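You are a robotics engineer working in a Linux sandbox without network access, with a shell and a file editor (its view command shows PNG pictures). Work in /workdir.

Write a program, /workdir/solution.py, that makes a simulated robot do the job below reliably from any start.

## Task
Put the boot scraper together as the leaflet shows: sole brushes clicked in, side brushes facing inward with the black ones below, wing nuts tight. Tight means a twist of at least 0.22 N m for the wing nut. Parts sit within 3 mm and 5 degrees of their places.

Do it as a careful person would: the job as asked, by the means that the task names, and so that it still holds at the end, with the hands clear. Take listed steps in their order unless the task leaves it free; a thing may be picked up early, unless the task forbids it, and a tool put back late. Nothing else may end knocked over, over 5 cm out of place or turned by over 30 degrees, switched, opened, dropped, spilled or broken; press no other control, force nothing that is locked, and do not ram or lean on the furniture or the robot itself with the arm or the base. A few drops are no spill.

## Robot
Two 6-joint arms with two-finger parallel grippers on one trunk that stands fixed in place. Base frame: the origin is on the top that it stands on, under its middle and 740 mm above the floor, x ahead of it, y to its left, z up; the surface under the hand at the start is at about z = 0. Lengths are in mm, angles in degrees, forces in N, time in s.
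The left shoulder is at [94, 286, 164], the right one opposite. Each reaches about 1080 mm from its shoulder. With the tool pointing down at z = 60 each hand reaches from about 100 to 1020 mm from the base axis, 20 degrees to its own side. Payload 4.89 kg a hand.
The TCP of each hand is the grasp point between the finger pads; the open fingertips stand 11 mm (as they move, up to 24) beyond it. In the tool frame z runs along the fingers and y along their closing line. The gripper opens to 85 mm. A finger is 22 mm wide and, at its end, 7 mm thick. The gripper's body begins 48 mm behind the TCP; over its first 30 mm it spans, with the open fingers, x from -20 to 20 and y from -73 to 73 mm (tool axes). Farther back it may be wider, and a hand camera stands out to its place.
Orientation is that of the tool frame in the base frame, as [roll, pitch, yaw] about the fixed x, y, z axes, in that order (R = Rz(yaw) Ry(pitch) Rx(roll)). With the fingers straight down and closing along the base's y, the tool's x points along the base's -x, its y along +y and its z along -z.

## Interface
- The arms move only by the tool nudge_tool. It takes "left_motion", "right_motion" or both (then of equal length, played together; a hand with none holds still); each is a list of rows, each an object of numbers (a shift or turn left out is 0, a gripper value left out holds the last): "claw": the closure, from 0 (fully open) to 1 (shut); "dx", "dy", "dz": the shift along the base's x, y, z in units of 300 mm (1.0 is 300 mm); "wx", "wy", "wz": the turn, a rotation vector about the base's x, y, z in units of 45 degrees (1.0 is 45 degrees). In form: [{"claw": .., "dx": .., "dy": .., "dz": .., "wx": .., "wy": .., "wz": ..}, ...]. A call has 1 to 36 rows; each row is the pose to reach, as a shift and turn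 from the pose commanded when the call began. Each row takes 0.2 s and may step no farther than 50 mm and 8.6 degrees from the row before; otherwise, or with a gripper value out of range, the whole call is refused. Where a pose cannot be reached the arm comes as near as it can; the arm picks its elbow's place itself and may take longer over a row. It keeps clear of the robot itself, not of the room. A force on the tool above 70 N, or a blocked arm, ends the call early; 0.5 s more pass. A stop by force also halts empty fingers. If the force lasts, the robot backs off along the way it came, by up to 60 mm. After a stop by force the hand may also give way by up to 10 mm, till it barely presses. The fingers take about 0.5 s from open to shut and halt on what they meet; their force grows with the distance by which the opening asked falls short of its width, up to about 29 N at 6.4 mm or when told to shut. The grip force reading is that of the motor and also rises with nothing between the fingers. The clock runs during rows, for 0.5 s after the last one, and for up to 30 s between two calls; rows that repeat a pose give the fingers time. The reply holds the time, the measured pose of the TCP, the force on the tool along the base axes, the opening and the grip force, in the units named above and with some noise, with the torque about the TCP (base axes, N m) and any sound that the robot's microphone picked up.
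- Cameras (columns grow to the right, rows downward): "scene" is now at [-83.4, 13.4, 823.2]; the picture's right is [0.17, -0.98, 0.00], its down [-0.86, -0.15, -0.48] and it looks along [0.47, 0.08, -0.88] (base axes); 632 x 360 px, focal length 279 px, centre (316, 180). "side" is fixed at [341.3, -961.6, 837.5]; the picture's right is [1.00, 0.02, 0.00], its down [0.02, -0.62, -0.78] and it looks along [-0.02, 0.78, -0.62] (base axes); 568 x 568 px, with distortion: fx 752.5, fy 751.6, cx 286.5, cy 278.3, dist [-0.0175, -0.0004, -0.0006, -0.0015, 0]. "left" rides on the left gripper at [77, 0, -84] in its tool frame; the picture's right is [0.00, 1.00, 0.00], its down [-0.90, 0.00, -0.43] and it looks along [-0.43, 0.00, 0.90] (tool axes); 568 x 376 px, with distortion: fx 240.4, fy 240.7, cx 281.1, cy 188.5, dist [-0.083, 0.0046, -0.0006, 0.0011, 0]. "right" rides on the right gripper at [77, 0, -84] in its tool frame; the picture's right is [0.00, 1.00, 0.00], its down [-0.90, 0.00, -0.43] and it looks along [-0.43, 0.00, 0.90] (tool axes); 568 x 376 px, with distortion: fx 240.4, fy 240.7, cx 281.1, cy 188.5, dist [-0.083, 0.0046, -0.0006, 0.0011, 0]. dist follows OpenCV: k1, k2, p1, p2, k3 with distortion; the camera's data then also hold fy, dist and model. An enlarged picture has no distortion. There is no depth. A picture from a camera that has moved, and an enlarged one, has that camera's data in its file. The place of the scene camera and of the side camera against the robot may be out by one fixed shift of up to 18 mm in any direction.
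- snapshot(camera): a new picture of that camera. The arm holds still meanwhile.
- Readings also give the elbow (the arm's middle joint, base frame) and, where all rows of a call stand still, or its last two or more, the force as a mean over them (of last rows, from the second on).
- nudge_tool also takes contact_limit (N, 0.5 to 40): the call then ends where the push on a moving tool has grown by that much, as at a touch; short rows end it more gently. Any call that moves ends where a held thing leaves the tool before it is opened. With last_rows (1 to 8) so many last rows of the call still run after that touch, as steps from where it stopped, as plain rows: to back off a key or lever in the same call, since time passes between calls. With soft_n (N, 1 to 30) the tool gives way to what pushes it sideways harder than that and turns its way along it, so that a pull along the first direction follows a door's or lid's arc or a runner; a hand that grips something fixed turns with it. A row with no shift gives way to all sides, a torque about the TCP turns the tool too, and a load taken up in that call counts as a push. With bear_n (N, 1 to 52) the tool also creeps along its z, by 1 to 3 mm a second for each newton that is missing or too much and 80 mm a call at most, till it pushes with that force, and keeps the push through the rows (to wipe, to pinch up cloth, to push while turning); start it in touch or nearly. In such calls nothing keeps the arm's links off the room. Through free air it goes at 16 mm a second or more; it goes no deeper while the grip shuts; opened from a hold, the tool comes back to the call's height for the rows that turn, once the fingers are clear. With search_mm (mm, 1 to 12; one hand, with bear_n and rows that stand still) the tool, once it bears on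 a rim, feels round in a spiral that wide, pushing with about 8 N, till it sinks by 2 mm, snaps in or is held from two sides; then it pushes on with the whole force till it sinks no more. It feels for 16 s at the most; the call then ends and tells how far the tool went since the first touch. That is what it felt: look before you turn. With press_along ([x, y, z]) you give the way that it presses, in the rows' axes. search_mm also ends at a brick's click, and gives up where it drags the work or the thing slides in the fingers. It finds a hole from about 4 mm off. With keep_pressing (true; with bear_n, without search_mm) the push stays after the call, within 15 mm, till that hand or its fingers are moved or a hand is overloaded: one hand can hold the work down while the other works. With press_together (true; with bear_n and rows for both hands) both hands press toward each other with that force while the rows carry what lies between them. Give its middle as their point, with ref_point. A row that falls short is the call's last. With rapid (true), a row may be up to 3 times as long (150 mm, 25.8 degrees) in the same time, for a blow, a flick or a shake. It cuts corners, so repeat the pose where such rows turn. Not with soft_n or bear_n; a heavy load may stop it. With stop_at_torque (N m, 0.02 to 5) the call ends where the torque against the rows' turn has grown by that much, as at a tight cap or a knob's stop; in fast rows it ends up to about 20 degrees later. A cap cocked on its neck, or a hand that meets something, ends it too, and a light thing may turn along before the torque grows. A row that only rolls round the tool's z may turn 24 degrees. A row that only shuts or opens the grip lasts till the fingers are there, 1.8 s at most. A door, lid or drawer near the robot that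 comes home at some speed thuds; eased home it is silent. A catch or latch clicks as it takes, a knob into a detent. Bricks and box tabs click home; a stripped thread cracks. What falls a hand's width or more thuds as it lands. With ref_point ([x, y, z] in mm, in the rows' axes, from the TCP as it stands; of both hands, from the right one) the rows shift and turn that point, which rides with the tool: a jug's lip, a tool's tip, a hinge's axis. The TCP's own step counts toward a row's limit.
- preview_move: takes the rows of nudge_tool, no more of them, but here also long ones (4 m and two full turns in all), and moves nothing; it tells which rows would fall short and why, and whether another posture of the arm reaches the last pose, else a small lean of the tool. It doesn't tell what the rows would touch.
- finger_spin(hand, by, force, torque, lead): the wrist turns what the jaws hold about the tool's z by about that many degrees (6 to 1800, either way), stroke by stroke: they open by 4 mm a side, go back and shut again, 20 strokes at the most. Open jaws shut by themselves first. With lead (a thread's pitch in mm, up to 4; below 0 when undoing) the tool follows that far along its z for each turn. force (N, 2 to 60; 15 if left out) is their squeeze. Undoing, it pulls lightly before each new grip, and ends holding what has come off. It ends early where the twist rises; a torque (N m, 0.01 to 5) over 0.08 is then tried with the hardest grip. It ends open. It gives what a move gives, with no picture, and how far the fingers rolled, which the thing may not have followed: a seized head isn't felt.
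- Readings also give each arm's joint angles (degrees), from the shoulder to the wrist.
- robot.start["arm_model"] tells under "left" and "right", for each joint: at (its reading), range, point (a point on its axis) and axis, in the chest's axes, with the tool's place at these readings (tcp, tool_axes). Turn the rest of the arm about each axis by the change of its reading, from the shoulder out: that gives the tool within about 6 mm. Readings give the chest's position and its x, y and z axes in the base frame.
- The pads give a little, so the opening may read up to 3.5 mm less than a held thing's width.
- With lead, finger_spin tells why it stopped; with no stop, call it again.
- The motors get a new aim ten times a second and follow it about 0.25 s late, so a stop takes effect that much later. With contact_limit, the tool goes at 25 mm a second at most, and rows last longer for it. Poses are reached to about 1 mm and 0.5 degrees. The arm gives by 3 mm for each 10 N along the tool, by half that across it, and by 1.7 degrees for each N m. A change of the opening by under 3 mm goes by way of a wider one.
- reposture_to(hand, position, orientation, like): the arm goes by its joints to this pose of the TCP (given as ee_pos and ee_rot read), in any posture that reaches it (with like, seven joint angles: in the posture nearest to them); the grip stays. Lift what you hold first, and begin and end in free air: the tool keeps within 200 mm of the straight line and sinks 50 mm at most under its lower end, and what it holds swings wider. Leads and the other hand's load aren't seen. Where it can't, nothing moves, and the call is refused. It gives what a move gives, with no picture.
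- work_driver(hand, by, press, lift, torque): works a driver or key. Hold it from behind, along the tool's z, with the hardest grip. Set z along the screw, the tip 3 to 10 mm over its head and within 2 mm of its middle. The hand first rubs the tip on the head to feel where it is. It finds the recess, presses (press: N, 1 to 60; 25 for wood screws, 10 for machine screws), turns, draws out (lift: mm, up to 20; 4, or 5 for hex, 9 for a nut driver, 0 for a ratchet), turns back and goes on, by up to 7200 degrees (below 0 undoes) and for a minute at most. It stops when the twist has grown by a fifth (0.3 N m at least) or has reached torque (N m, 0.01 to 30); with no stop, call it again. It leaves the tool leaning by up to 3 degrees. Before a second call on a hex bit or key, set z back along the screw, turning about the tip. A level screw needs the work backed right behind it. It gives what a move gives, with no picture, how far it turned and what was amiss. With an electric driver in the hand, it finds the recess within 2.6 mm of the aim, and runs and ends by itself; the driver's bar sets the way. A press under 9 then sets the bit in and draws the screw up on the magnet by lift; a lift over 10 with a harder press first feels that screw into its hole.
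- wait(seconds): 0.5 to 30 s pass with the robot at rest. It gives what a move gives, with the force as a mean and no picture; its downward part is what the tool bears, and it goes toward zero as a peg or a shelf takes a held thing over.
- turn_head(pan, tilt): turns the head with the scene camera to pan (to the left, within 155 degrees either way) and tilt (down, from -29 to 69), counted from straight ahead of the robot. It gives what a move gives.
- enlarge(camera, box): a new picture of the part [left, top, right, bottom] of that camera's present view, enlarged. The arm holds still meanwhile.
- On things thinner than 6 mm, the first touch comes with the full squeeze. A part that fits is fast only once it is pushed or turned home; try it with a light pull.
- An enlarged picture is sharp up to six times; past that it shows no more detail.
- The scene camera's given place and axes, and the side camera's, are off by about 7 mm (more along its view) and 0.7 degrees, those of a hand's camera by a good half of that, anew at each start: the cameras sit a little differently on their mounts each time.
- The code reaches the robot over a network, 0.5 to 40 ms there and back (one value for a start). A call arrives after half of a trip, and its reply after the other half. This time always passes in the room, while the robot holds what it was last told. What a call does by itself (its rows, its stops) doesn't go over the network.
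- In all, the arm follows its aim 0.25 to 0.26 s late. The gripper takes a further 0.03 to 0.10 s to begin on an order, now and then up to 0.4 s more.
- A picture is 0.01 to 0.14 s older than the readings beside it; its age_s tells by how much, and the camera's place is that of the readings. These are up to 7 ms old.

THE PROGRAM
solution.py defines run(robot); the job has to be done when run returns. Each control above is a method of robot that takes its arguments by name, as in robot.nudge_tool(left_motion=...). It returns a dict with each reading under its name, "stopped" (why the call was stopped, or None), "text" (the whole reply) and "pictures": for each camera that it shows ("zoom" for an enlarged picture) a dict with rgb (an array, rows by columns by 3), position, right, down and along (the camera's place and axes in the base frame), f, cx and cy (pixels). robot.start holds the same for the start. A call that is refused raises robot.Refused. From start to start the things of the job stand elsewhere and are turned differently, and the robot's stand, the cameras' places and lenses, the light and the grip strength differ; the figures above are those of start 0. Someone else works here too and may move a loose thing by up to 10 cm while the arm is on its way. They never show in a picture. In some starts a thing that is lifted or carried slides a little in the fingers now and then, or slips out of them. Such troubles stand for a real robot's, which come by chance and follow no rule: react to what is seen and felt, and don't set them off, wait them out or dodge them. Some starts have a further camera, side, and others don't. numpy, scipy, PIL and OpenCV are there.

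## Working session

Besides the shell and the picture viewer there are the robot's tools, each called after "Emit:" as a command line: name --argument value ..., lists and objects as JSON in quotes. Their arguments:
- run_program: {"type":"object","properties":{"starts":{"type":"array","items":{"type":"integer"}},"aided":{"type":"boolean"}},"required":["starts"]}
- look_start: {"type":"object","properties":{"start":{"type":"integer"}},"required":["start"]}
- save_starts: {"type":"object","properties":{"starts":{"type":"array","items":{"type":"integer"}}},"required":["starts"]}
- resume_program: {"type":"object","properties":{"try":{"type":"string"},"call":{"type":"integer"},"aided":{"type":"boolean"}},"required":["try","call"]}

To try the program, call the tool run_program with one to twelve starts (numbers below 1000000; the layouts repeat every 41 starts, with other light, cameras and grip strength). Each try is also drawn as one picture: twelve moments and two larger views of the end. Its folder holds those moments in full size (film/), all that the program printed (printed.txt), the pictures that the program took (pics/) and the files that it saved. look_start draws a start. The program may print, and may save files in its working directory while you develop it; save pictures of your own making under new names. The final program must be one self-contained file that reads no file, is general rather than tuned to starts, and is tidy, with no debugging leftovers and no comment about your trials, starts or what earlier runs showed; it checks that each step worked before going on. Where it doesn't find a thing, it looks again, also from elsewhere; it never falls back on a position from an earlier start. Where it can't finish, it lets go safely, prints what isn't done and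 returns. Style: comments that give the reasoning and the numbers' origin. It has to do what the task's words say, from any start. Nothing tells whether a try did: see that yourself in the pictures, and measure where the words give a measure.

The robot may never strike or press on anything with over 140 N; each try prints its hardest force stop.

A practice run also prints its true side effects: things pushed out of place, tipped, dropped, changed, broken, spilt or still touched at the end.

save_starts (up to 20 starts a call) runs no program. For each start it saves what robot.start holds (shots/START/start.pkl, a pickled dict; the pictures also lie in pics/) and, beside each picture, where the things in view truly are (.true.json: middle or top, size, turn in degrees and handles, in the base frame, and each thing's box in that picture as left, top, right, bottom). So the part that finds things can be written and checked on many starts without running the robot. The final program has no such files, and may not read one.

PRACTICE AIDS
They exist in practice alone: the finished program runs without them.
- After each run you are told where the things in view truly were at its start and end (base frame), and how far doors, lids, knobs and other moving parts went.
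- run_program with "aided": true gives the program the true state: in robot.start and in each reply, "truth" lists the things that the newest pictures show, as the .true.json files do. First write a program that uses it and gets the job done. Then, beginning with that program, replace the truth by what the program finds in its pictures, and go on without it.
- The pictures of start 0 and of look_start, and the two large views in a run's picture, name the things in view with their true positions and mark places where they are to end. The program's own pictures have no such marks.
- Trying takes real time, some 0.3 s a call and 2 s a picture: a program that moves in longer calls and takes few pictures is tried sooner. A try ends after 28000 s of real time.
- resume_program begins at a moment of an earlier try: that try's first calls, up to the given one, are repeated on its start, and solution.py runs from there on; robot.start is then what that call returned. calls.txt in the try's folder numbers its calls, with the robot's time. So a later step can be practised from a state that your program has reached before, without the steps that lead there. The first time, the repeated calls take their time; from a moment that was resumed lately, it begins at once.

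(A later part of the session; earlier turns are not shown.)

```bash
cd /workdir; cat src/p7_fit.py src/p8_grip.py
```

```text
# ---------------------------------------------------------------- measuring things by their edges

def line_edge(start, end, z, count, weight=1.0, foot=None):
    """Rows of x, y, z, z of the foot, outward normal and weight; the outside is on the right.

    An edge with a foot is an outline: seen from its outside, it lies at the foot of the upright face.
    """
    along = np.subtract(end, start)
    normal = np.array([along[1], -along[0]]) / norm(along)
    rest = [z, z if foot is None else foot, *normal, weight / count]
    return np.c_[np.linspace(start, end, count), np.tile(rest, (count, 1))]


def round_edge(centre, radius, z, weight=1.0, foot=None, angles=np.arange(0, 360, 10)):
    rest = np.ones((len(angles), 1))
    return np.c_[centre + radius * heading(angles), z * rest, (z if foot is None else foot) * rest,
                 heading(angles), weight / len(angles) * rest]


def both_ends(edges):
    """The edges, and the same turned by half a turn."""
    return np.r_[edges, edges * [-1, -1, 1, 1, -1, -1, 1]]


@dataclass(frozen=True, eq=False)
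class Outline:
    """Edges of a thing. inside tells which way the tints change on entering it, if that is known."""
    edges: np.ndarray
    inside: tuple = None
    blur: float = 0.25


HUB_ANGLES = np.r_[25:156:10]
SIDE_BRUSH_OUTLINE = Outline(np.r_[round_edge((-50, -13.5), 5, 26), round_edge((50, -13.5), 5, 26),
                                   line_edge((-70, -0.5), (70, -0.5), 26, 30, 0.5)], blur=0.5)
OUTLINES = {
    BLACK: SIDE_BRUSH_OUTLINE,
    YELLOW: SIDE_BRUSH_OUTLINE,
    SOLE: Outline(both_ends(np.r_[line_edge((65, -15), (65, 15), 16, 25, foot=0),
                                  line_edge((-55, -18), (62, -18), 16, 40, foot=0)]), (1, -0.7, 0), 0.5),
    BAR: Outline(both_ends(np.r_[line_edge((65, -2), (65, 2), 42, 9, 0.5),
                                 line_edge((-60, -2.8), (60, -2.8), 42, 40)]), (-1, 1, 0), 0.4),
    SLEEVE: Outline(np.r_[round_edge((0, 0), 8.9, 28), round_edge((0, 0), 4.6, 28, 0.6)]),
    NUT: Outline(both_ends(np.r_[round_edge((0, 0), 8.4, 10.5, foot=0, angles=HUB_ANGLES),
                                 line_edge((11, -2), (17, -2), 17, 6, 0.15, foot=10),
                                 line_edge((17, 2), (11, 2), 17, 6, 0.15, foot=10)]), (0.1, -0.35, 0)),
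}
TURN_REACH = {BLACK: 3, YELLOW: 3, SOLE: 3, BAR: 3, SLEEVE: 0, NUT: 8}  # by how much find can be out
LEAST_FIT = {BLACK: 0.5, YELLOW: 0.5, SOLE: 0.25, BAR: 0.3, SLEEVE: 0.45, NUT: 0.3}  # 60 % of a usual fit
# The bar's end face, which narrows toward its top edge.
END_CORNERS = [(-21, 6), (-21, -6), (11, -6), (21, -2.8), (21, 2.8), (11, 6), (-21, 6)]
END_OUTLINE = Outline(np.concatenate([line_edge(start, end, BAR.length, 12)
                                      for start, end in zip(END_CORNERS, END_CORNERS[1:])]), blur=0.3)
# A stud's top is a plain disc: an edge round it, and none inside.
STUD_OUTLINE = Outline(np.r_[round_edge((0, 0), 3, 0), round_edge((0, 0), 1.9, 0, -0.5),
                             round_edge((0, 0), 0.9, 0, -0.3)], blur=0.15)


def measure(picture, thing, outline, reach, turn=0.0):
    """The thing moved to where its edges fit the picture best, with the fit as its score (0 to 1).

    reach is how far to search, along and across the thing, and turn by how many degrees.
    """
    pixel = picture.pixel_size(thing.points(outline.edges[:, :3]).mean(0))
    reach = np.broadcast_to(np.asarray(reach, float), 2)
    radius = norm(outline.edges[:, :2]).max()
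    step = max(1.5 * outline.blur, pixel, reach.max() / 20)
    spans, score = np.r_[reach, np.radians(turn) * radius], 0.0
    while step > 0.015:
        if step >= outline.blur / 3 or not score:
            blur = max(max(outline.blur, 0.7 * step) / pixel, 0.9)
            tint = tints(cv2.GaussianBlur(picture.rgb.astype(np.float32), (0, 0), blur) + 8)
            tint = tint * [2, 2, 1] if outline.inside is None else tint @ np.array(outline.inside)[:, None]
            # Scaled so that a clean step of the tints by 1 gives 1, whatever the blur.
            slopes = [2.5 * blur * slope.astype(np.float32) for slope in np.gradient(tint, axis=(1, 0))]
        local, foot = outline.edges[:, :3].copy(), outline.edges[:, 3]
        normals, weights = on_table(outline.edges[:, 4:6]) @ about_z(thing.yaw).T, outline.edges[:, 6]
        facing = ((picture.place - thing.points(local)) * normals).sum(1) > 0
        local[facing, 2] = foot[facing]
        points = thing.points(local)
        pixels = picture.project(points)
        across = (picture.project(points + np.cross(UP, normals)) - pixels) @ [[0, -1], [1, 0]]
        across *= np.sign((across * (picture.project(points + normals) - pixels)).sum(1))[:, None] / norm(across)[:, None]
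        # How the pixels move for a mm along, a mm across, and a turn by a mm at the radius.
        motions = [on_table(heading(thing.yaw)), on_table(heading(thing.yaw + 90)),
                   np.cross(UP, points - on_table(thing.xy)) / radius]
        moves = np.stack([(picture.project(points + m) - picture.project(points - m)) / 2 for m in motions])
        trials = np.array(list(itertools.product(*[step * np.arange(-n, n + 1) for n in np.ceil(spans / step)])))
        scores = []
        for chunk in np.array_split(trials, len(trials) // 4000 + 1):
            at = (pixels + np.tensordot(chunk, moves, 1)).astype(np.float32)
            change = sum(cv2.remap(slope, at, None, cv2.INTER_LINEAR).reshape(*at.shape[:2], -1)
                         * across[:, axis, None].astype(np.float32) for axis, slope in enumerate(slopes))
            change = norm(change) if outline.inside is None else np.maximum(-change[..., 0], 0)
            scores.append(change / (change + 0.1) @ (weights * picture.shows(points)))
        scores = np.concatenate(scores)
        best, score = trials[scores.argmax()], scores.max() / max(weights[weights > 0].sum(), 1e-9) + 1e-9
        thing = replace(thing, xy=thing.points([*best[:2], 0])[:2], yaw=thing.yaw + np.degrees(best[2] / radius))
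        spans, step = np.minimum(spans, step), step / 3
    return replace(thing, score=float(score))


@dataclass
class Sighting:
    """Where the top of a stud shows in a picture."""
    picture: Picture
    index: int
    pixel: np.ndarray
    weight: float = 1.0

    def miss(self, base):
        top = stud_tops(base)[self.index]
        return (self.picture.project(top) - self.pixel) * self.picture.pixel_size(top) * self.weight


def sight_stud(picture, base, index, reach):
    top = stud_tops(base)[index]
    stud = measure(picture, Thing(BASE, top[:2], 0, top[2]), STUD_OUTLINE, reach)
    whole = picture.shows(stud.points(on_table(ring(4.5)))).all()
    # Tops fit with 0.4 and more, other things with 0.32 at most.
    return [Sighting(picture, index, picture.project(stud.points([0, 0, 0])))] if whole and stud.score > 0.35 else []


def fit_base(base, sightings, cameras=()):
    """The base where the sightings put it. Cameras that are named have their mounts fitted too."""
    def moved(change):
        for i, camera in enumerate(cameras):
            camera.mount = change[4 + 6 * i:10 + 6 * i]
        return replace(base, xy=base.xy + change[:2], yaw=base.yaw + change[2], z=base.z + change[3])

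    # What to expect: a mount is out by 4 mm and half a degree, a sighting by 0.15 mm.
    leeway = np.r_[50, 50, 10, 1 if cameras else 0.01, np.tile([4, 4, 4, 0.5, 0.5, 0.5], len(cameras))]

    def misses(change):
        trial = moved(change)
        return np.concatenate([sighting.miss(trial) for sighting in sightings] + [0.15 * change / leeway])

    change = np.zeros(len(leeway))
    for loss, scale in (("soft_l1", 1.0), ("cauchy", 0.3)):
        change = least_squares(misses, change, loss=loss, f_scale=scale, x_scale=leeway).x
    return moved(change)

# ---------------------------------------------------------------- choosing grips

GRIP_GAP = 2.0  # least gap beside the fingers and the arm on the slow way down
LOOK_RISE = 70.0  # over its grip, where the fingers clear the highest part, the hand looks at a part


@dataclass
class Grip:
    hand: Hand
    kind: Kind
    local: np.ndarray  # the hand's pose in the part's own frame
    opening: float
    width: float  # of the part between the pads
    level: np.ndarray  # local once the part has lined up with the pads
    cost: float = 0.0
    askew: bool = False  # the part may not be the way up that it is taken to be
    righted: "Grip" = None  # the same grip once the hand has turned a lying part up

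    def pose(self, thing):
        """The hand's pose when the part is where the thing is."""
        tilt = about_z(thing.yaw)[:2, :2] @ self.local[3:5]
        return self.hand.arm.unwound(np.r_[thing.points(self.local[:3]), tilt, self.local[5] + thing.yaw])

    def part(self, pose):
        """Where the part is when the hand has that pose."""
        yaw = pose[5] - self.local[5]
        foot = pose[:3] - about_z(yaw) @ self.local[:3]
        return Thing(self.kind, foot[:2], yaw, foot[2])

    def shift(self, along):
        """Takes note that the part sits so much farther along the pads."""
        self.local = self.local - np.r_[along * heading(self.local[5]), 0, 0, 0, 0]

    def load(self):
        """The part as a row of spheres in the tool frame."""
        sizes = np.array([self.kind.length, self.kind.width, self.kind.height])
        _, thick, long = np.sort(sizes)
        row = np.outer(spread((long - thick) / 2, int(np.ceil(long / thick))), np.eye(3)[sizes.argmax()])
        return np.c_[(row + sizes[2] / 2 * UP - self.local[:3]) @ tool_axes(self.local), np.full(len(row), thick / 2)]


# How a tipped part is turned one step back. For each: how it lies afterwards; a point of the pads
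# (toward their lower corner, back from their tips); the point of the part that this holds, before
# and after; and ways for the hand's yaw, lean and roll, before and after, that keep its camera and
# its fingers' corners just clear of the table.
# Brushes fall the rest of the way; a sole brush can come to rest on its ramp at 45 degrees. A lying
# nut is 90 to 122 degrees from upright, is taken by the tips of its wings, and comes to stand from 24.
# The bar would need a finger under it to be rolled up, so it goes by way of standing on end.
ROLL_OVER = [((0, 0, 0), (0, 0, 57)), ((180, 0, 0), (180, 0, -57))]
ROLL_EITHER_WAY = list(itertools.product([(0, 0, 0), (180, 0, 0)], [(0, 0, -55), (180, 0, 55)]))
RIGHTING = {
    LYING[SOLE]: (SOLE, (0, 0), (0, 0, 24), (0, 8, 28), ROLL_OVER),
    UPSIDE_DOWN[SOLE]: (LYING[SOLE], (0, 0), (0, 0, 24), (0, 8, 28), ROLL_OVER),
    **{ways[kind]: (kind, (0, 0), (0, 0, 38), (0, -3, 32), ROLL_EITHER_WAY)
       for ways in (LYING, UPSIDE_DOWN) for kind in (BLACK, YELLOW)},
    LYING[SLEEVE]: (SLEEVE, (6.5, 6), (0, 5, 9), (0, 0, 19), [((270, -40), (270, 50)), ((90, 50), (90, -40))]),
    LYING[NUT]: (NUT, (9, 3), (0, 5, 4), (0, 4, 18.5), [((270, -43), (270, 55)), ((90, 55), (90, -43))]),
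    UPSIDE_DOWN[NUT]: (LYING[NUT], (0, 0), (0, 0, 12), (0, 4, 12), [((0, 0, 0), (0, 0, 30)), ((180, 0, 0), (180, 0, -30))]),
    LYING[BAR]: (BAR_ON_END, (8, 3), (0, 0, 5.7), (0, -0.3, 65),
                 [((yaw, lean), (90, lean + 90)) for yaw in (0, 180) for lean in (-30, -20)]),
    BAR_ON_END: (BAR, (0, 8), (4.5, 0, 75), (-10, 0, 25.5), [((0, lean), (0, lean - 90)) for lean in (60, 70)]),
}


def righting_grips(hand, kind):
    result, (low, back), before, after, ways = RIGHTING[kind]
    for way in ways:
        yaw, lean = way[0][:2]
        width = kind.length if yaw % 180 else kind.width
        pad = [-np.sign(lean) * low, 0, fingertip(width) - back]
        first, last = (make_pose((0, 0), 0, *turn) for turn in way)
        first[:3], last[:3] = before - tool_axes(first) @ pad, after - tool_axes(last) @ pad
        righted = Grip(hand, result, last, width + 8, width, last, askew=True)
        yield Grip(hand, kind, first, width + 16, width, first, -100, righted=righted)


def grips(hand, kind, upright):
    """Ways to hold a part. To be fitted it is held upright at its middle, else any way will do.

    For a tipped part, the ways that turn it back count as upright.
    """
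    if kind.tipped_from:
        yield from righting_grips(hand, kind)
    leans, heights = (0, -12, 12, -24, 24, -36, 36, 48), (kind.tips, kind.height - 9)
    if upright:
        ways = [(yaw, 0, 0, 0, 0, kind.tips) for yaw in (ANY_YAW if kind is SLEEVE else (0, 180)) if not kind.tipped_from]
    elif kind.length > 100:
        shifts = (0, -15, 15, -30, 30, 10 - kind.length / 2, kind.length / 2 - 10)
        ways = itertools.product((0, 180), shifts, (0,), leans, (0, -8, 8, -15, 15, -23, 23, -30, 30), heights)
    else:
        ways = [*itertools.product(ANY_YAW, (0, -7, 7), (0,), leans, (0,), heights),
                *itertools.product(ANY_YAW, (0, -7, 7), (-3, 3), (0,), (0,), heights)]
    for yaw, shift, aside, lean, roll, height in ways:
        # Unless it is round, the part turns till two of its sides lie against the pads.
        squared = yaw if kind is SLEEVE else 90 * round(yaw / 90)
        width = kind.length if squared % 180 == 90 else kind.width
        # The fingers' lowest corner stays clear of the table, and the higher finger must get a hold.
        leaning, rolling, turning = np.abs(np.sin(np.radians([lean, roll, yaw - squared])))
        span = width * np.sqrt(1 - rolling ** 2) + kind.height * rolling + kind.length * turning / 2
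        tips = max(height, 2.5 + 11 * leaning + (span / 2 + 4) * rolling)
        if tips + width / 2 * rolling > kind.height - 6 or (roll and abs(lean) > 12):
            continue
        local, level = make_pose((0, 0), 0, yaw, lean, roll), make_pose((0, 0), 0, squared, lean)
        for pose in local, level:
            pose[:3] = np.r_[shift * heading(pose[5]), tips + 8] - (fingertip(width) - 8) * tool_axes(pose)[:, 2]
        local[:2] += aside * heading(yaw + 90)
        cost = abs(lean) + abs(shift) + 10 * abs(aside) + 2 * abs(roll) + abs(yaw - squared)
        cost += 45 * (kind is NUT and width > kind.width)
        askew = bool(roll or aside or abs(yaw - squared) > 15 or abs(shift) > kind.length / 4 or height > kind.tips)
        for spare in (kind.opening - kind.width, 7):
            yield Grip(hand, kind, local, min(round(span) + spare, 85), width, level,
                       cost + 60 * (height > kind.tips) + kind.opening - kind.width - spare, askew)


def way_down_gap(hand, poses, opening, boxes, load=NOTHING):
    """Least gap round the arm and round the fingers on the way straight down to each pose."""
    poses = np.atleast_2d(poses)
    gaps = box_distance(from_tool(poses, finger_points(opening).reshape(-1, 3)), boxes).min(1)
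    for share in (0, 0.25, 0.5, 1):
        left = gaps > 0
        if left.any():
            on_the_way = poses[left] + np.outer(TRAVEL_Z - poses[left, 2], lift(share))
            gaps[left] = np.minimum(gaps[left], hand.room_left(on_the_way, load, boxes, fingers=False))
    return gaps


def tightness(gap):
    return 5 * max(12 - gap, 0)


def clear_grips(hand, part, upright):
    """The grips with which the hand gets at a part where it lies and sees it, the best first."""
    boxes, clear = hand.room.boxes(without=part), []
    least = GRIP_GAP / 4 if part.astray else GRIP_GAP  # one that has fallen into a gap is felt for
    options = list(grips(hand, part.kind, upright))
    for opening in {grip.opening for grip in options}:
        group = [grip for grip in options if grip.opening == opening]
        poses = np.array([grip.pose(part) for grip in group])
        sights = np.linspace(from_tool(poses, CAMERA_AT[None])[:, 0] + LOOK_RISE * UP, part.points(UP), 12)
        in_view = part.astray | (box_distance(sights, hand.room.furniture()).min(0) > 5)
        clear += [replace(grip, cost=grip.cost + tightness(gap))
                  for grip, gap in zip(group, way_down_gap(hand, poses, opening, boxes) * in_view) if gap >= least]
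    return sorted(clear, key=lambda grip: grip.cost)


def shoves(hands, part):
    """Ways to push a part to where a grip gets at it: hand, first and last pose, and the part there."""
    kind, boxes = part.kind, hands[0].room.boxes(without=part)
    walls = [shape for shape in boxes if shape[6] > part.z + 8]
    shapes = np.array([make_pose((0, 0), 0, yaw, lean, roll) for yaw, lean, roll in
                       itertools.product(range(0, 360, 30), (0, -20, 20, 40), (0, -20, 20))])
    fingers = from_tool(shapes, finger_points(0).reshape(-1, 3))
    shapes[:, 2] = part.z + min(kind.height / 3, 5) - fingers[..., 2].min(1)
    low = fingers[..., 2] < fingers[..., 2].min(1, keepdims=True) + kind.height  # where they can meet the part
    for distance, angle in itertools.product((30, 60, 100), range(0, 360, 90 if kind.length > 100 else 45)):
        way = heading(part.yaw + angle)
        track = [replace(part, xy=part.xy + share * distance * way) for share in np.linspace(0, 1, 6)]
        gaps = box_distance([on_table(there.spine()[:, :2]) for there in track], walls).min(1)
        if gaps.min() < min(gaps[0], kind.width / 2) - 2:
            continue
        behind = (part.corners()[:, :2] @ way).min() - part.xy @ way - (fingers[..., :2] @ way).max(1, where=low, initial=-99)
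        touching = shapes + np.pad(part.xy + np.outer(behind, way), ((0, 0), (0, 4)))
        options = []
        for hand in hands:
            poses = [hand.arm.unwound(touching + np.r_[length * way, 0, 0, 0, 0]) for length in (-6, distance / 2, distance)]
            gaps = np.min([way_down_gap(hand, some, 0, boxes) for some in poses], 0)
            options += [(tightness(gap) + norm(start[3:5]), hand, start, end)
                        for gap, start, end in zip(gaps, poses[0], poses[-1]) if gap >= GRIP_GAP]
        if options and any(clear_grips(hand, track[-1], upright=False) for hand in hands):
            yield *min(options, key=lambda option: option[0])[1:], track[-1]


def fitting_gaps(hand, place, base):
    """For each yaw of the hand over the base, the gap that the arm keeps as it fits a part."""
    upright = next(grips(hand, place.kind, upright=True))
    poses = [upright.pose(place.on(base, yaw)) for yaw in ANY_YAW]
    gaps = way_down_gap(hand, poses, place.kind.opening, hand.room.furniture())
    if place.kind is NUT:  # from there, each stroke goes half a turn clockwise
        gaps = np.min([np.roll(gaps, shift) for shift in range(len(ANY_YAW) // 2 + 1)], 0)
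    return dict(zip(ANY_YAW, gaps))


def out_of_reach(hands, base, gap):
    """Whether the base has an empty place at which neither hand can work with that gap."""
    for place in hands[0].room.empty_places():
        yaws = [(yaw + flip) % 360 for yaw in place.yaws for flip in (0, 180)]
        if not any(max(map(fitting_gaps(hand, place, base).get, yaws)) >= gap for hand in hands):
            return True
    return False


def best_fitting(hands, parts, places):
    """The grip, part, place and yaw with which a part is best taken straight to a place, or None."""
    base, ways = hands[0].room.base, []
    for hand in hands:
        picks = [(grip, part) for part in parts for grip in clear_grips(hand, part, upright=True)]
        for place in places if picks else ():
            gaps = fitting_gaps(hand, place, base)
            for (grip, part), yaw in itertools.product(picks, place.yaws):
                gap = gaps[(yaw + grip.local[5]) % 360]
                if gap >= GRIP_GAP:
                    turn = abs(wrap(base.yaw + yaw - part.yaw))
                    cost = grip.cost + tightness(gap) - min(gap, 60) / 6 + 6 * hand.parked + turn / 60
                    ways.append((cost, grip, part, place, yaw))
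    return min(ways, key=lambda way: way[0])[1:] if ways else None


def free_spots(room, kind):
    """Where a part could be put down in the kit's half of the table, roomy spots near the base first."""
    far, left = room.corner
    spots = [Thing(kind, xy, yaw) for xy in grid(np.arange(120, far - 90, 25), np.arange(left - 880, left - 90, 25))
             for yaw in ((0, 45, 90, 135) if kind.length > 100 else (0,))]
    gaps = box_distance([spot.spine() for spot in spots], room.boxes()).min(1) - kind.width / 2
    costs = norm([spot.xy - room.base.xy for spot in spots]) - 6 * np.minimum(gaps, 45)
    return [spots[i] for i in np.argsort(costs) if gaps[i] > 22]


def best_spot(grip, places, least_gap):
    """A free spot at which the grip can put its part down, or None.

    With places, the part has to be able to go on from there: to one of them, or to be turned further.
    """
    hand, room = grip.hand, grip.hand.room

    def leads_on(spot):
        if grip.kind.tipped_from:
            return any(clear_grips(either, spot, upright=True) for either in (hand, hand.other))
        way = best_fitting((hand, hand.other), [spot], places)
        return way and way[0].cost < 15

    turns = (0, 180) if grip.kind.length > 100 else range(0, 360, 45)
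    spots = [replace(spot, yaw=spot.yaw + turn) for spot in free_spots(room, grip.kind) for turn in turns]
    for first in range(0, len(spots), 200):
        some = spots[first:first + 200]
        gaps = way_down_gap(hand, [grip.pose(spot) for spot in some], grip.opening, room.boxes(), grip.load())
        clear = [spot for spot, gap in zip(some, gaps) if gap > least_gap]
        for spot in clear[::1 + len(clear) // 15]:
            if (not places or leads_on(spot)) and hand.route(hand.aim, at_height(grip.pose(spot), TRAVEL_Z)):
                return spot
    return None
```

```bash
cd /workdir; cat src/p90_look.py src/p92_job.py
```

```text
# ---------------------------------------------------------------- looking round

# Points to look down at, as x and the distance from the table's left edge; together they cover
# all of the table that the arms sweep over. Each look takes in a circle of this radius.
STATIONS = [(520, 170), (520, 430), (225, 430), (225, 170), (225, 690), (520, 690), (520, 950), (225, 950)]
LOOK_RADIUS = 235.0


def look_down(hands, xy):
    """A wide and an enlarged picture of the table round a point, or none if no hand gets there."""
    target = np.r_[xy, 20.0]
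    left_first = xy[1] > hands[0].room.corner[1] - 560
    for hand in hands if left_first else hands[::-1]:
        found = hand.viewpoint(target, 400, 300)
        if found is not None and hand.route(hand.aim, found[0]):
            hand.travel(found[0])
            return [hand.snapshot(), hand.zoom(target + on_table(ring(190, 18)))]
    return []


def looks(hands, points):
    """Looks down at one point after the other, and yields each point with its pictures."""
    for xy in points:
        pictures = look_down(hands, xy)
        if pictures:
            yield xy, pictures


def stations(room, shift=(0, 0)):
    return [np.add((x, room.corner[1] - beside), shift) for x, beside in STATIONS]


def map_table(room, views):
    """Takes the table's corner and the easels from the views, and returns the table's plan."""
    pictures = [picture for _, pair in views for picture in pair]
    room.corner = table_corner(pictures)
    plan = Plan(pictures, (90, room.corner[1] - 1400), room.corner - 8, 0, 3.0)
    room.fixtures = easels(plan)
    return plan


def find_base(room, views, reach=LOOK_RADIUS):
    """The base as the first view shows it that surely does, else as the best one does, or None."""
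    found = []
    for xy, pictures in views:
        found += find(BASE, pictures, xy, reach, room.furniture())
        if any(base.score > SURE_MATCH[BASE] for base in found):
            break
    if not found:
        return None
    base = max(found, key=lambda base: base.score)
    before = room.base or base
    return replace(base, yaw=before.yaw + wrap(base.yaw - before.yaw, 180))


def glance_at_base(hand):
    base = hand.room.base
    return find_base(hand.room, [(base.xy, [hand.snapshot()])], 130) or base


def note_parts(room, xy, pictures, lost=None):
    """Brings the list of loose parts up to date with a view. One of the kind lost may lie anyhow."""
    seen = [trust(room, part) for kind in KIT
            for part in find(kind, pictures, xy, LOOK_RADIUS, room.furniture() + room.scraper())]
    if lost is not None:
        known = [part.xy for part in room.loose if part.score > SURE_MATCH[part.kind] and not part.astray]
        seen = [replace(part, astray=part.kind is lost and not near(part.xy, known, 14)) for part in seen]
        seen += [replace(part, score=0.9 * part.score) for part in find_astray(room, lost, pictures[:1], xy, LOOK_RADIUS)]
    for part in room.loose:  # one that ought to show and does not gives way to the next that is found
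        if norm(part.xy - xy) < 150 and pictures[0].shows(part.corners()).all():
            part.score *= 1 if near(part.xy, [other.xy for other in seen], 12) else 0.6
    room.loose = sort_out(seen + room.loose, room.missing)
    sure = [part.xy for part in room.loose if part.score > SURE_MATCH[part.kind] and not part.astray]
    room.clutter = [shape for shape in room.clutter if not sure or box_distance(on_table(np.array(sure)), [shape]).min() > 0]


def stud_views(hand):
    """Takes the hand to four poses of unlike yaw, lean and height over the base."""
    base = hand.room.base
    for yaw, lean, z in ((-100, 0, 200), (-30, 25, 200), (30, -10, 260), (100, 13, 190)):
        # So far from the base's middle the hand has the studs' tops in the middle of its view.
        aside = CAMERA_AT[0] - (z - CAMERA_AT[2] - STUD_TOP) * np.tan(np.radians(SIGHT - lean))
        changes = np.array(list(itertools.product((0, -20, 20), (0, 50, 100), (0, 60), range(0, 360, 60))))
        poses = hand.arm.unwound([make_pose(base.xy + aside * heading(yaw + turn) + shift * heading(way),
                                            z + higher, yaw + turn, lean) for turn, shift, higher, way in changes])
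        best = hand.first_clear(poses, np.abs(changes[:, :3]).sum(1))
        if best is not None and hand.route(hand.aim, poses[best]):
            hand.travel(poses[best])
            yield


def studs_in_view(hand, pose, base):
    """The indices of the studs whose tops are bare and show from a pose."""
    view = hand.view(pose)
    if hand.grip is not None:
        view.hide(hand.grip.part(pose).corners(3))
    for part in hand.room.loose:
        if part.z + part.kind.height > STUD_TOP - 10:
            view.hide(part.corners(3))
    capped = [place.xy for place in hand.room.filled if place.kind is NUT]
    return [index for index, top in enumerate(stud_tops(base))
            if tuple(STUDS[index]) not in capped and view.shows(top + on_table(ring(6))).all()]


def sight_studs(hand, base, reach):
    return [sighting for index in studs_in_view(hand, hand.pose, base)
            for sighting in sight_stud(hand.zoom([stud_tops(base)[index]]), base, index, reach)]


def calibrate(hands):
    """Finds from the studs how the cameras sit and which way round the base lies. Tells if all fits."""
    room, ways = hands[0].room, {0: [], 180: []}
    for hand in hands[::-1]:
        hand.camera.mount = np.zeros(6)
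        for _ in stud_views(hand):
            # The base as this very view shows it tells best where the studs are in the pictures.
            room.base = glance_at_base(hand)
            # The studs stand 15 mm off the plate's middle, so they show only for the right way round.
            for turn in ways:
                if len(ways[turn]) + 3 > len(ways[180 - turn]):
                    ways[turn] += sight_studs(hand, replace(room.base, yaw=room.base.yaw + turn), 12)
    turn, sightings = max(ways.items(), key=lambda way: len(way[1]))
    if len(sightings) < 12:
        return False
    room.base = fit_base(replace(room.base, yaw=room.base.yaw + turn), sightings, [hand.camera for hand in hands])
    fitting = [sighting.picture.camera for sighting in sightings if norm(sighting.miss(room.base)) < 0.6]
    return len(fitting) > 0.8 * len(sightings) and all(fitting.count(hand.camera) >= 7 for hand in hands)


def survey(hands):
    room = hands[0].room
    first = [hand.picture_from(hand.robot.start["pictures"][hand.side]) for hand in hands]
    for picture in first:
        learn_table_tint(picture)
    room.corner = table_corner(first)
    for shift in ((0, 0), (40, -50), (-40, 50)):
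        views = list(looks(hands, stations(room, shift)))
        map_table(room, views)
        room.base = find_base(room, views)
        if room.base and (calibrate(hands) or calibrate(hands)):
            break
    else:
        raise Trouble("the base and its studs were not found")
    plan = map_table(room, views)  # once more, now that the cameras are known
    for view in views:
        note_parts(room, *view)
    elsewhere = plan.seen & (box_distance(on_table(plan.xy), room.boxes()) > 25)
    room.foreign = {material: plan.xy[elsewhere & (share > 0.7)] for material, share in surfaces(plan).items()}
    room.clutter = clutter(plan, room.boxes())


def go_to_view(hands, target, distance, slant=(0, 0)):
    """Takes a hand to where its camera has that view of a point. Returns the hand, or None."""
    views = [(*view, hand) for hand in hands if (view := hand.viewpoint(target, distance, slant=slant))]
    for pose, _, hand in sorted(views, key=lambda view: view[1] + 8 * view[2].parked):
        if hand.route(hand.aim, pose):
            hand.travel(pose)
            return hand
    return None


def look_round(hands, kind, xy, reach):
    """Parts of a kind near a point, however they lie, as they show from above and from three sides."""
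    room, pictures = hands[0].room, []
    on_scraper = box_distance(on_table(xy), room.scraper()) < reach
    target = np.r_[xy, 40.0 if on_scraper else 15.0]
    for slant in [(0, 0), *ring(24, 3)]:
        if hand := go_to_view(hands, target, 210 + reach, slant):
            pictures.append(hand.zoom(target + on_table(ring(reach + kind.length / 2 + 25))))
    found = find_astray(room, kind, pictures, xy, reach, range(0, 103 if on_scraper else 43, 6)) if pictures else []
    return [part for part in found if part.score > 0.55 * SURE_MATCH[part.kind]]


def search(hands, kind, around=None):
    """Looks until all loose parts of a kind are known: round a point, on the scraper, and then everywhere."""
    room = hands[0].room

    def all_known():
        trusted = [part for part in room.loose if part.kind.standing is kind and part.score > 0.7 * SURE_MATCH[part.kind]]
        return len(trusted) >= room.missing(kind)

    for xy, reach in ((around, 120), (room.base.xy, 170)):
        if xy is not None:
            room.loose = sort_out(look_round(hands, kind, xy, reach) + room.loose, room.missing)
            if all_known():
                return
    room.searches += 1
    for view in looks(hands, stations(room, 50 * heading(110 * room.searches))):
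        note_parts(room, *view, kind)
        if all_known():
            return


def look_closely(hands, part):
    """How a part that has gone astray lies. It is astray no more if it stands on the table."""
    room, seen = hands[0].room, part
    for _ in range(3):
        before, found = seen, look_round(hands, part.kind.standing, seen.xy, 45)
        if not found:
            break
        seen = found[0]
        if norm(seen.xy - before.xy) < 30:
            # A nut on its wing tips looks upright, except in the look from close by that it has failed.
            if seen.kind is NUT and not seen.z and near(seen.xy, [other.xy for other in room.let_downs], 6):
                seen = replace(seen, kind=UPSIDE_DOWN[NUT])
            return replace(seen, astray=bool(seen.z or seen.kind.tipped_from or seen.score < 0.9 * SURE_MATCH[seen.kind]))
    raise PartMissing(f"the {part.kind.name} is not where it seemed to be", part)


def look_at_end(hands, bar):
    """The bar as it stands on end. Only from here does it show which of its edges is the top one."""
    top = bar.points(bar.kind.height * UP)
    if hand := go_to_view(hands, top, 170):
        picture = hand.zoom(top + on_table(ring(40)))
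        fits = [measure(picture, replace(bar, yaw=bar.yaw + turn), END_OUTLINE, 8, 8) for turn in (0, 180)]
        seen = max(fits, key=lambda fit: fit.score)
        if seen.score > 0.4:
            return replace(seen, score=1.0)
    raise PartLost("the scraper bar has not stayed standing on end", bar)


def stud_lookout(hand, over, tried):
    """A pose near the one over the base from which the studs show, above all those under that one."""
    base = hand.room.base
    poses = over + np.pad(grid(spread(75, 7), spread(75, 7)), ((0, 0), (0, 4)))
    poses = [pose for pose in poses[hand.room_left(poses) >= min(MARGIN, hand.room_left(over)[0])]
             if all(stride(pose - other) > 30 for other in tried)]
    worth = np.where(norm(stud_tops(base)[:, :2] - over[:2]) < 60, 150, 30)
    return min(poses, key=lambda pose: stride(pose - over) - worth[studs_in_view(hand, pose, base)].sum(), default=over)


def base_by_studs(hand, guess, reach, point):
    """The base as its studs show it, within reach of a guess, or None. Studs near a point count most."""
    sightings = [replace(sighting, weight=100 / (60 + norm(stud_tops(guess)[sighting.index, :2] - point)))
                 for sighting in sight_studs(hand, guess, reach)]
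    least = np.clip(len(studs_in_view(hand, hand.pose, guess)), 1, 2)  # two check each other
    for count in range(len(sightings), least - 1, -1):
        for some in itertools.combinations(sightings, count):
            base = fit_base(guess, some)
            if max(norm(sighting.miss(base)) for sighting in some) < 0.8:
                return base
    return None


def locate_base(hand, over):
    """Measures the base anew from about a pose over it; it is loose, and pressing on it can shift it."""
    room, tried = hand.room, []
    for reach in (4, 8, 12):
        tried.append(stud_lookout(hand, over, tried))
        hand.travel(tried[-1])
        base = base_by_studs(hand, room.base, reach, over[:2]) or base_by_studs(hand, glance_at_base(hand), 12, over[:2])
        if base:
            room.base = base
            return
    raise BaseLost("the studs are not where they were")


def inspect(hand, part):
    """A part measured from close by. Its yaw stays near the old one if it looks the same both ways."""
    kind, room = part.kind, hand.room
    period, seen = PATTERNS[kind][1], part
    for _ in range(3):  # a part far off the picture's middle may reach beyond its border
        before, picture = seen, hand.zoom(seen.corners(24))
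        found = find(kind, [picture], seen.xy, 14, room.furniture())
        if not found:
            break
        seen = replace(found[0], yaw=part.yaw + (wrap(found[0].yaw - part.yaw, period) if period else 0))
        if norm(seen.xy - before.xy) < 12:
            fitted = measure(picture, seen, OUTLINES[kind], (12, 4) if kind in (BLACK, YELLOW) else 4, TURN_REACH[kind])
            if fitted.score < LEAST_FIT[kind]:
                break
            aslant = abs(hand.pose[3:5] @ heading(part.yaw)) > 4  # then a sole's bristles hide one of its edges
            return replace(seen if kind is SOLE and aslant else fitted, score=1.0)
    raise PartMissing(f"the {kind.name} is not where it was", part)

# ---------------------------------------------------------------- the job

MOST_TRIES = 25  # steps in a row that fit no part


def make_way(hands, parts, places=None):
    """Moves one of the parts to a better spot, or else something that lies in the way of that."""
    room, shapes = hands[0].room, [part.box() for part in parts]
    neighbours = [other for other in room.loose if all(other is not part for part in parts)
                  and box_distance(other.spine(), shapes).min() < 70]
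    if set_aside(hands, parts, places) or any(shove(hands, part) for part in parts) or set_aside(hands, neighbours):
        return
    # What is only guessed to be in the way is left to the sense of touch next time.
    room.clutter = [shape for shape in room.clutter if box_distance([part.points(UP) for part in parts], [shape]).min() > 30]
    for hand in hands:
        hand.shunned = []
    raise PartLost(f"no {parts[0].kind.name} can be got at", parts[0])


def rescue(hands, part):
    """Takes a part that has gone astray one step nearer to standing on the table, or to its place."""
    seen = look_at_end(hands, part) if part.kind is BAR_ON_END else look_closely(hands, part)
    hands[0].room.exchange(part, seen)
    if seen.astray and not press_home(hands, seen):
        make_way(hands, [seen])


def advance(hands, places):
    """Fits a part at one of the places, or does what has to be done before that."""
    room, kind = hands[0].room, places[0].kind
    parts = [part for part in room.loose if part.kind is kind]
    strays = [part for part in room.loose if part.astray]
    if strays:
        rescue(hands, max(strays, key=lambda part: part.score))
    elif "pop" in room.heard:
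        reseat_soles(hands)
    elif out_of_reach(hands, room.base, GRIP_GAP if room.filled else 5):
        pull_base(hands)
    elif not parts:
        search(hands, kind)
    elif way := best_fitting(hands, parts, places):
        grip, part, place, yaw = way
        pick_up(grip, part)
        fit(grip.hand, place, yaw)
    else:
        make_way(hands, parts, places)


def free_hands(hands):
    """Gets both hands empty and into free air."""
    for hand in hands:
        if hand.grip is not None:
            hand.grip = replace(hand.grip, askew=True)
            if hand.aim[2] < TRAVEL_Z - 10:
                hand.lift_out()
            put_down(hand)
        elif hand.aim[2] < TRAVEL_Z - 5:
            hand.let_go()
            hand.rise()


def recover(hands, trouble):
    """Frees the hands and looks for what has gone astray."""
    room = hands[0].room
    free_hands(hands)
    if isinstance(trouble, BaseLost):
        room.base = find_base(room, looks(hands, [room.base.xy] + stations(room))) or room.base
    if isinstance(trouble, PartLost):
        room.exchange(trouble.part)
        if isinstance(trouble, PartMissing) or (trouble.part.astray and trouble.part.score < SURE_MATCH[trouble.part.kind]):
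            room.let_downs.append(trouble.part)
        search(hands, trouble.part.kind.standing, trouble.part.xy)


def assemble(hands):
    """Goes through the leaflet's steps. A sole brush that has been knocked out is put in again first."""
    room, trouble, tries = hands[0].room, None, 0
    while room.empty_places():
        empty = next(empty for step in STEPS if (empty := [place for place in step if place not in room.filled]))
        done, tries = len(room.filled), tries + 1
        if tries > MOST_TRIES:
            raise Trouble(f"too many tries for the {empty[0].kind.name}")
        try:
            if trouble is not None:
                recover(hands, trouble)
            trouble = None
            advance(hands, empty)
        except Trouble as newest:
            print(f"{newest}; trying again")
            trouble = newest
        if len(room.filled) > done:
            tries = 0


def run(robot):
    room = Room()
    hands = left, right = Hand(robot, "left", room), Hand(robot, "right", room)
    left.other, right.other = right, left
    try:
        survey(hands)
        assemble(hands)
        print("The boot scraper is put together.")
    except Trouble as trouble:
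        undone = [place.kind.name for place in room.empty_places()]
        print(f"Stopped: {trouble}. Not fitted: {', '.join(undone)}.")
    try:
        free_hands(hands)
        for hand in hands:
            hand.park()
    except Trouble as trouble:
        print(f"The arms stay where they are: {trouble}.")
```

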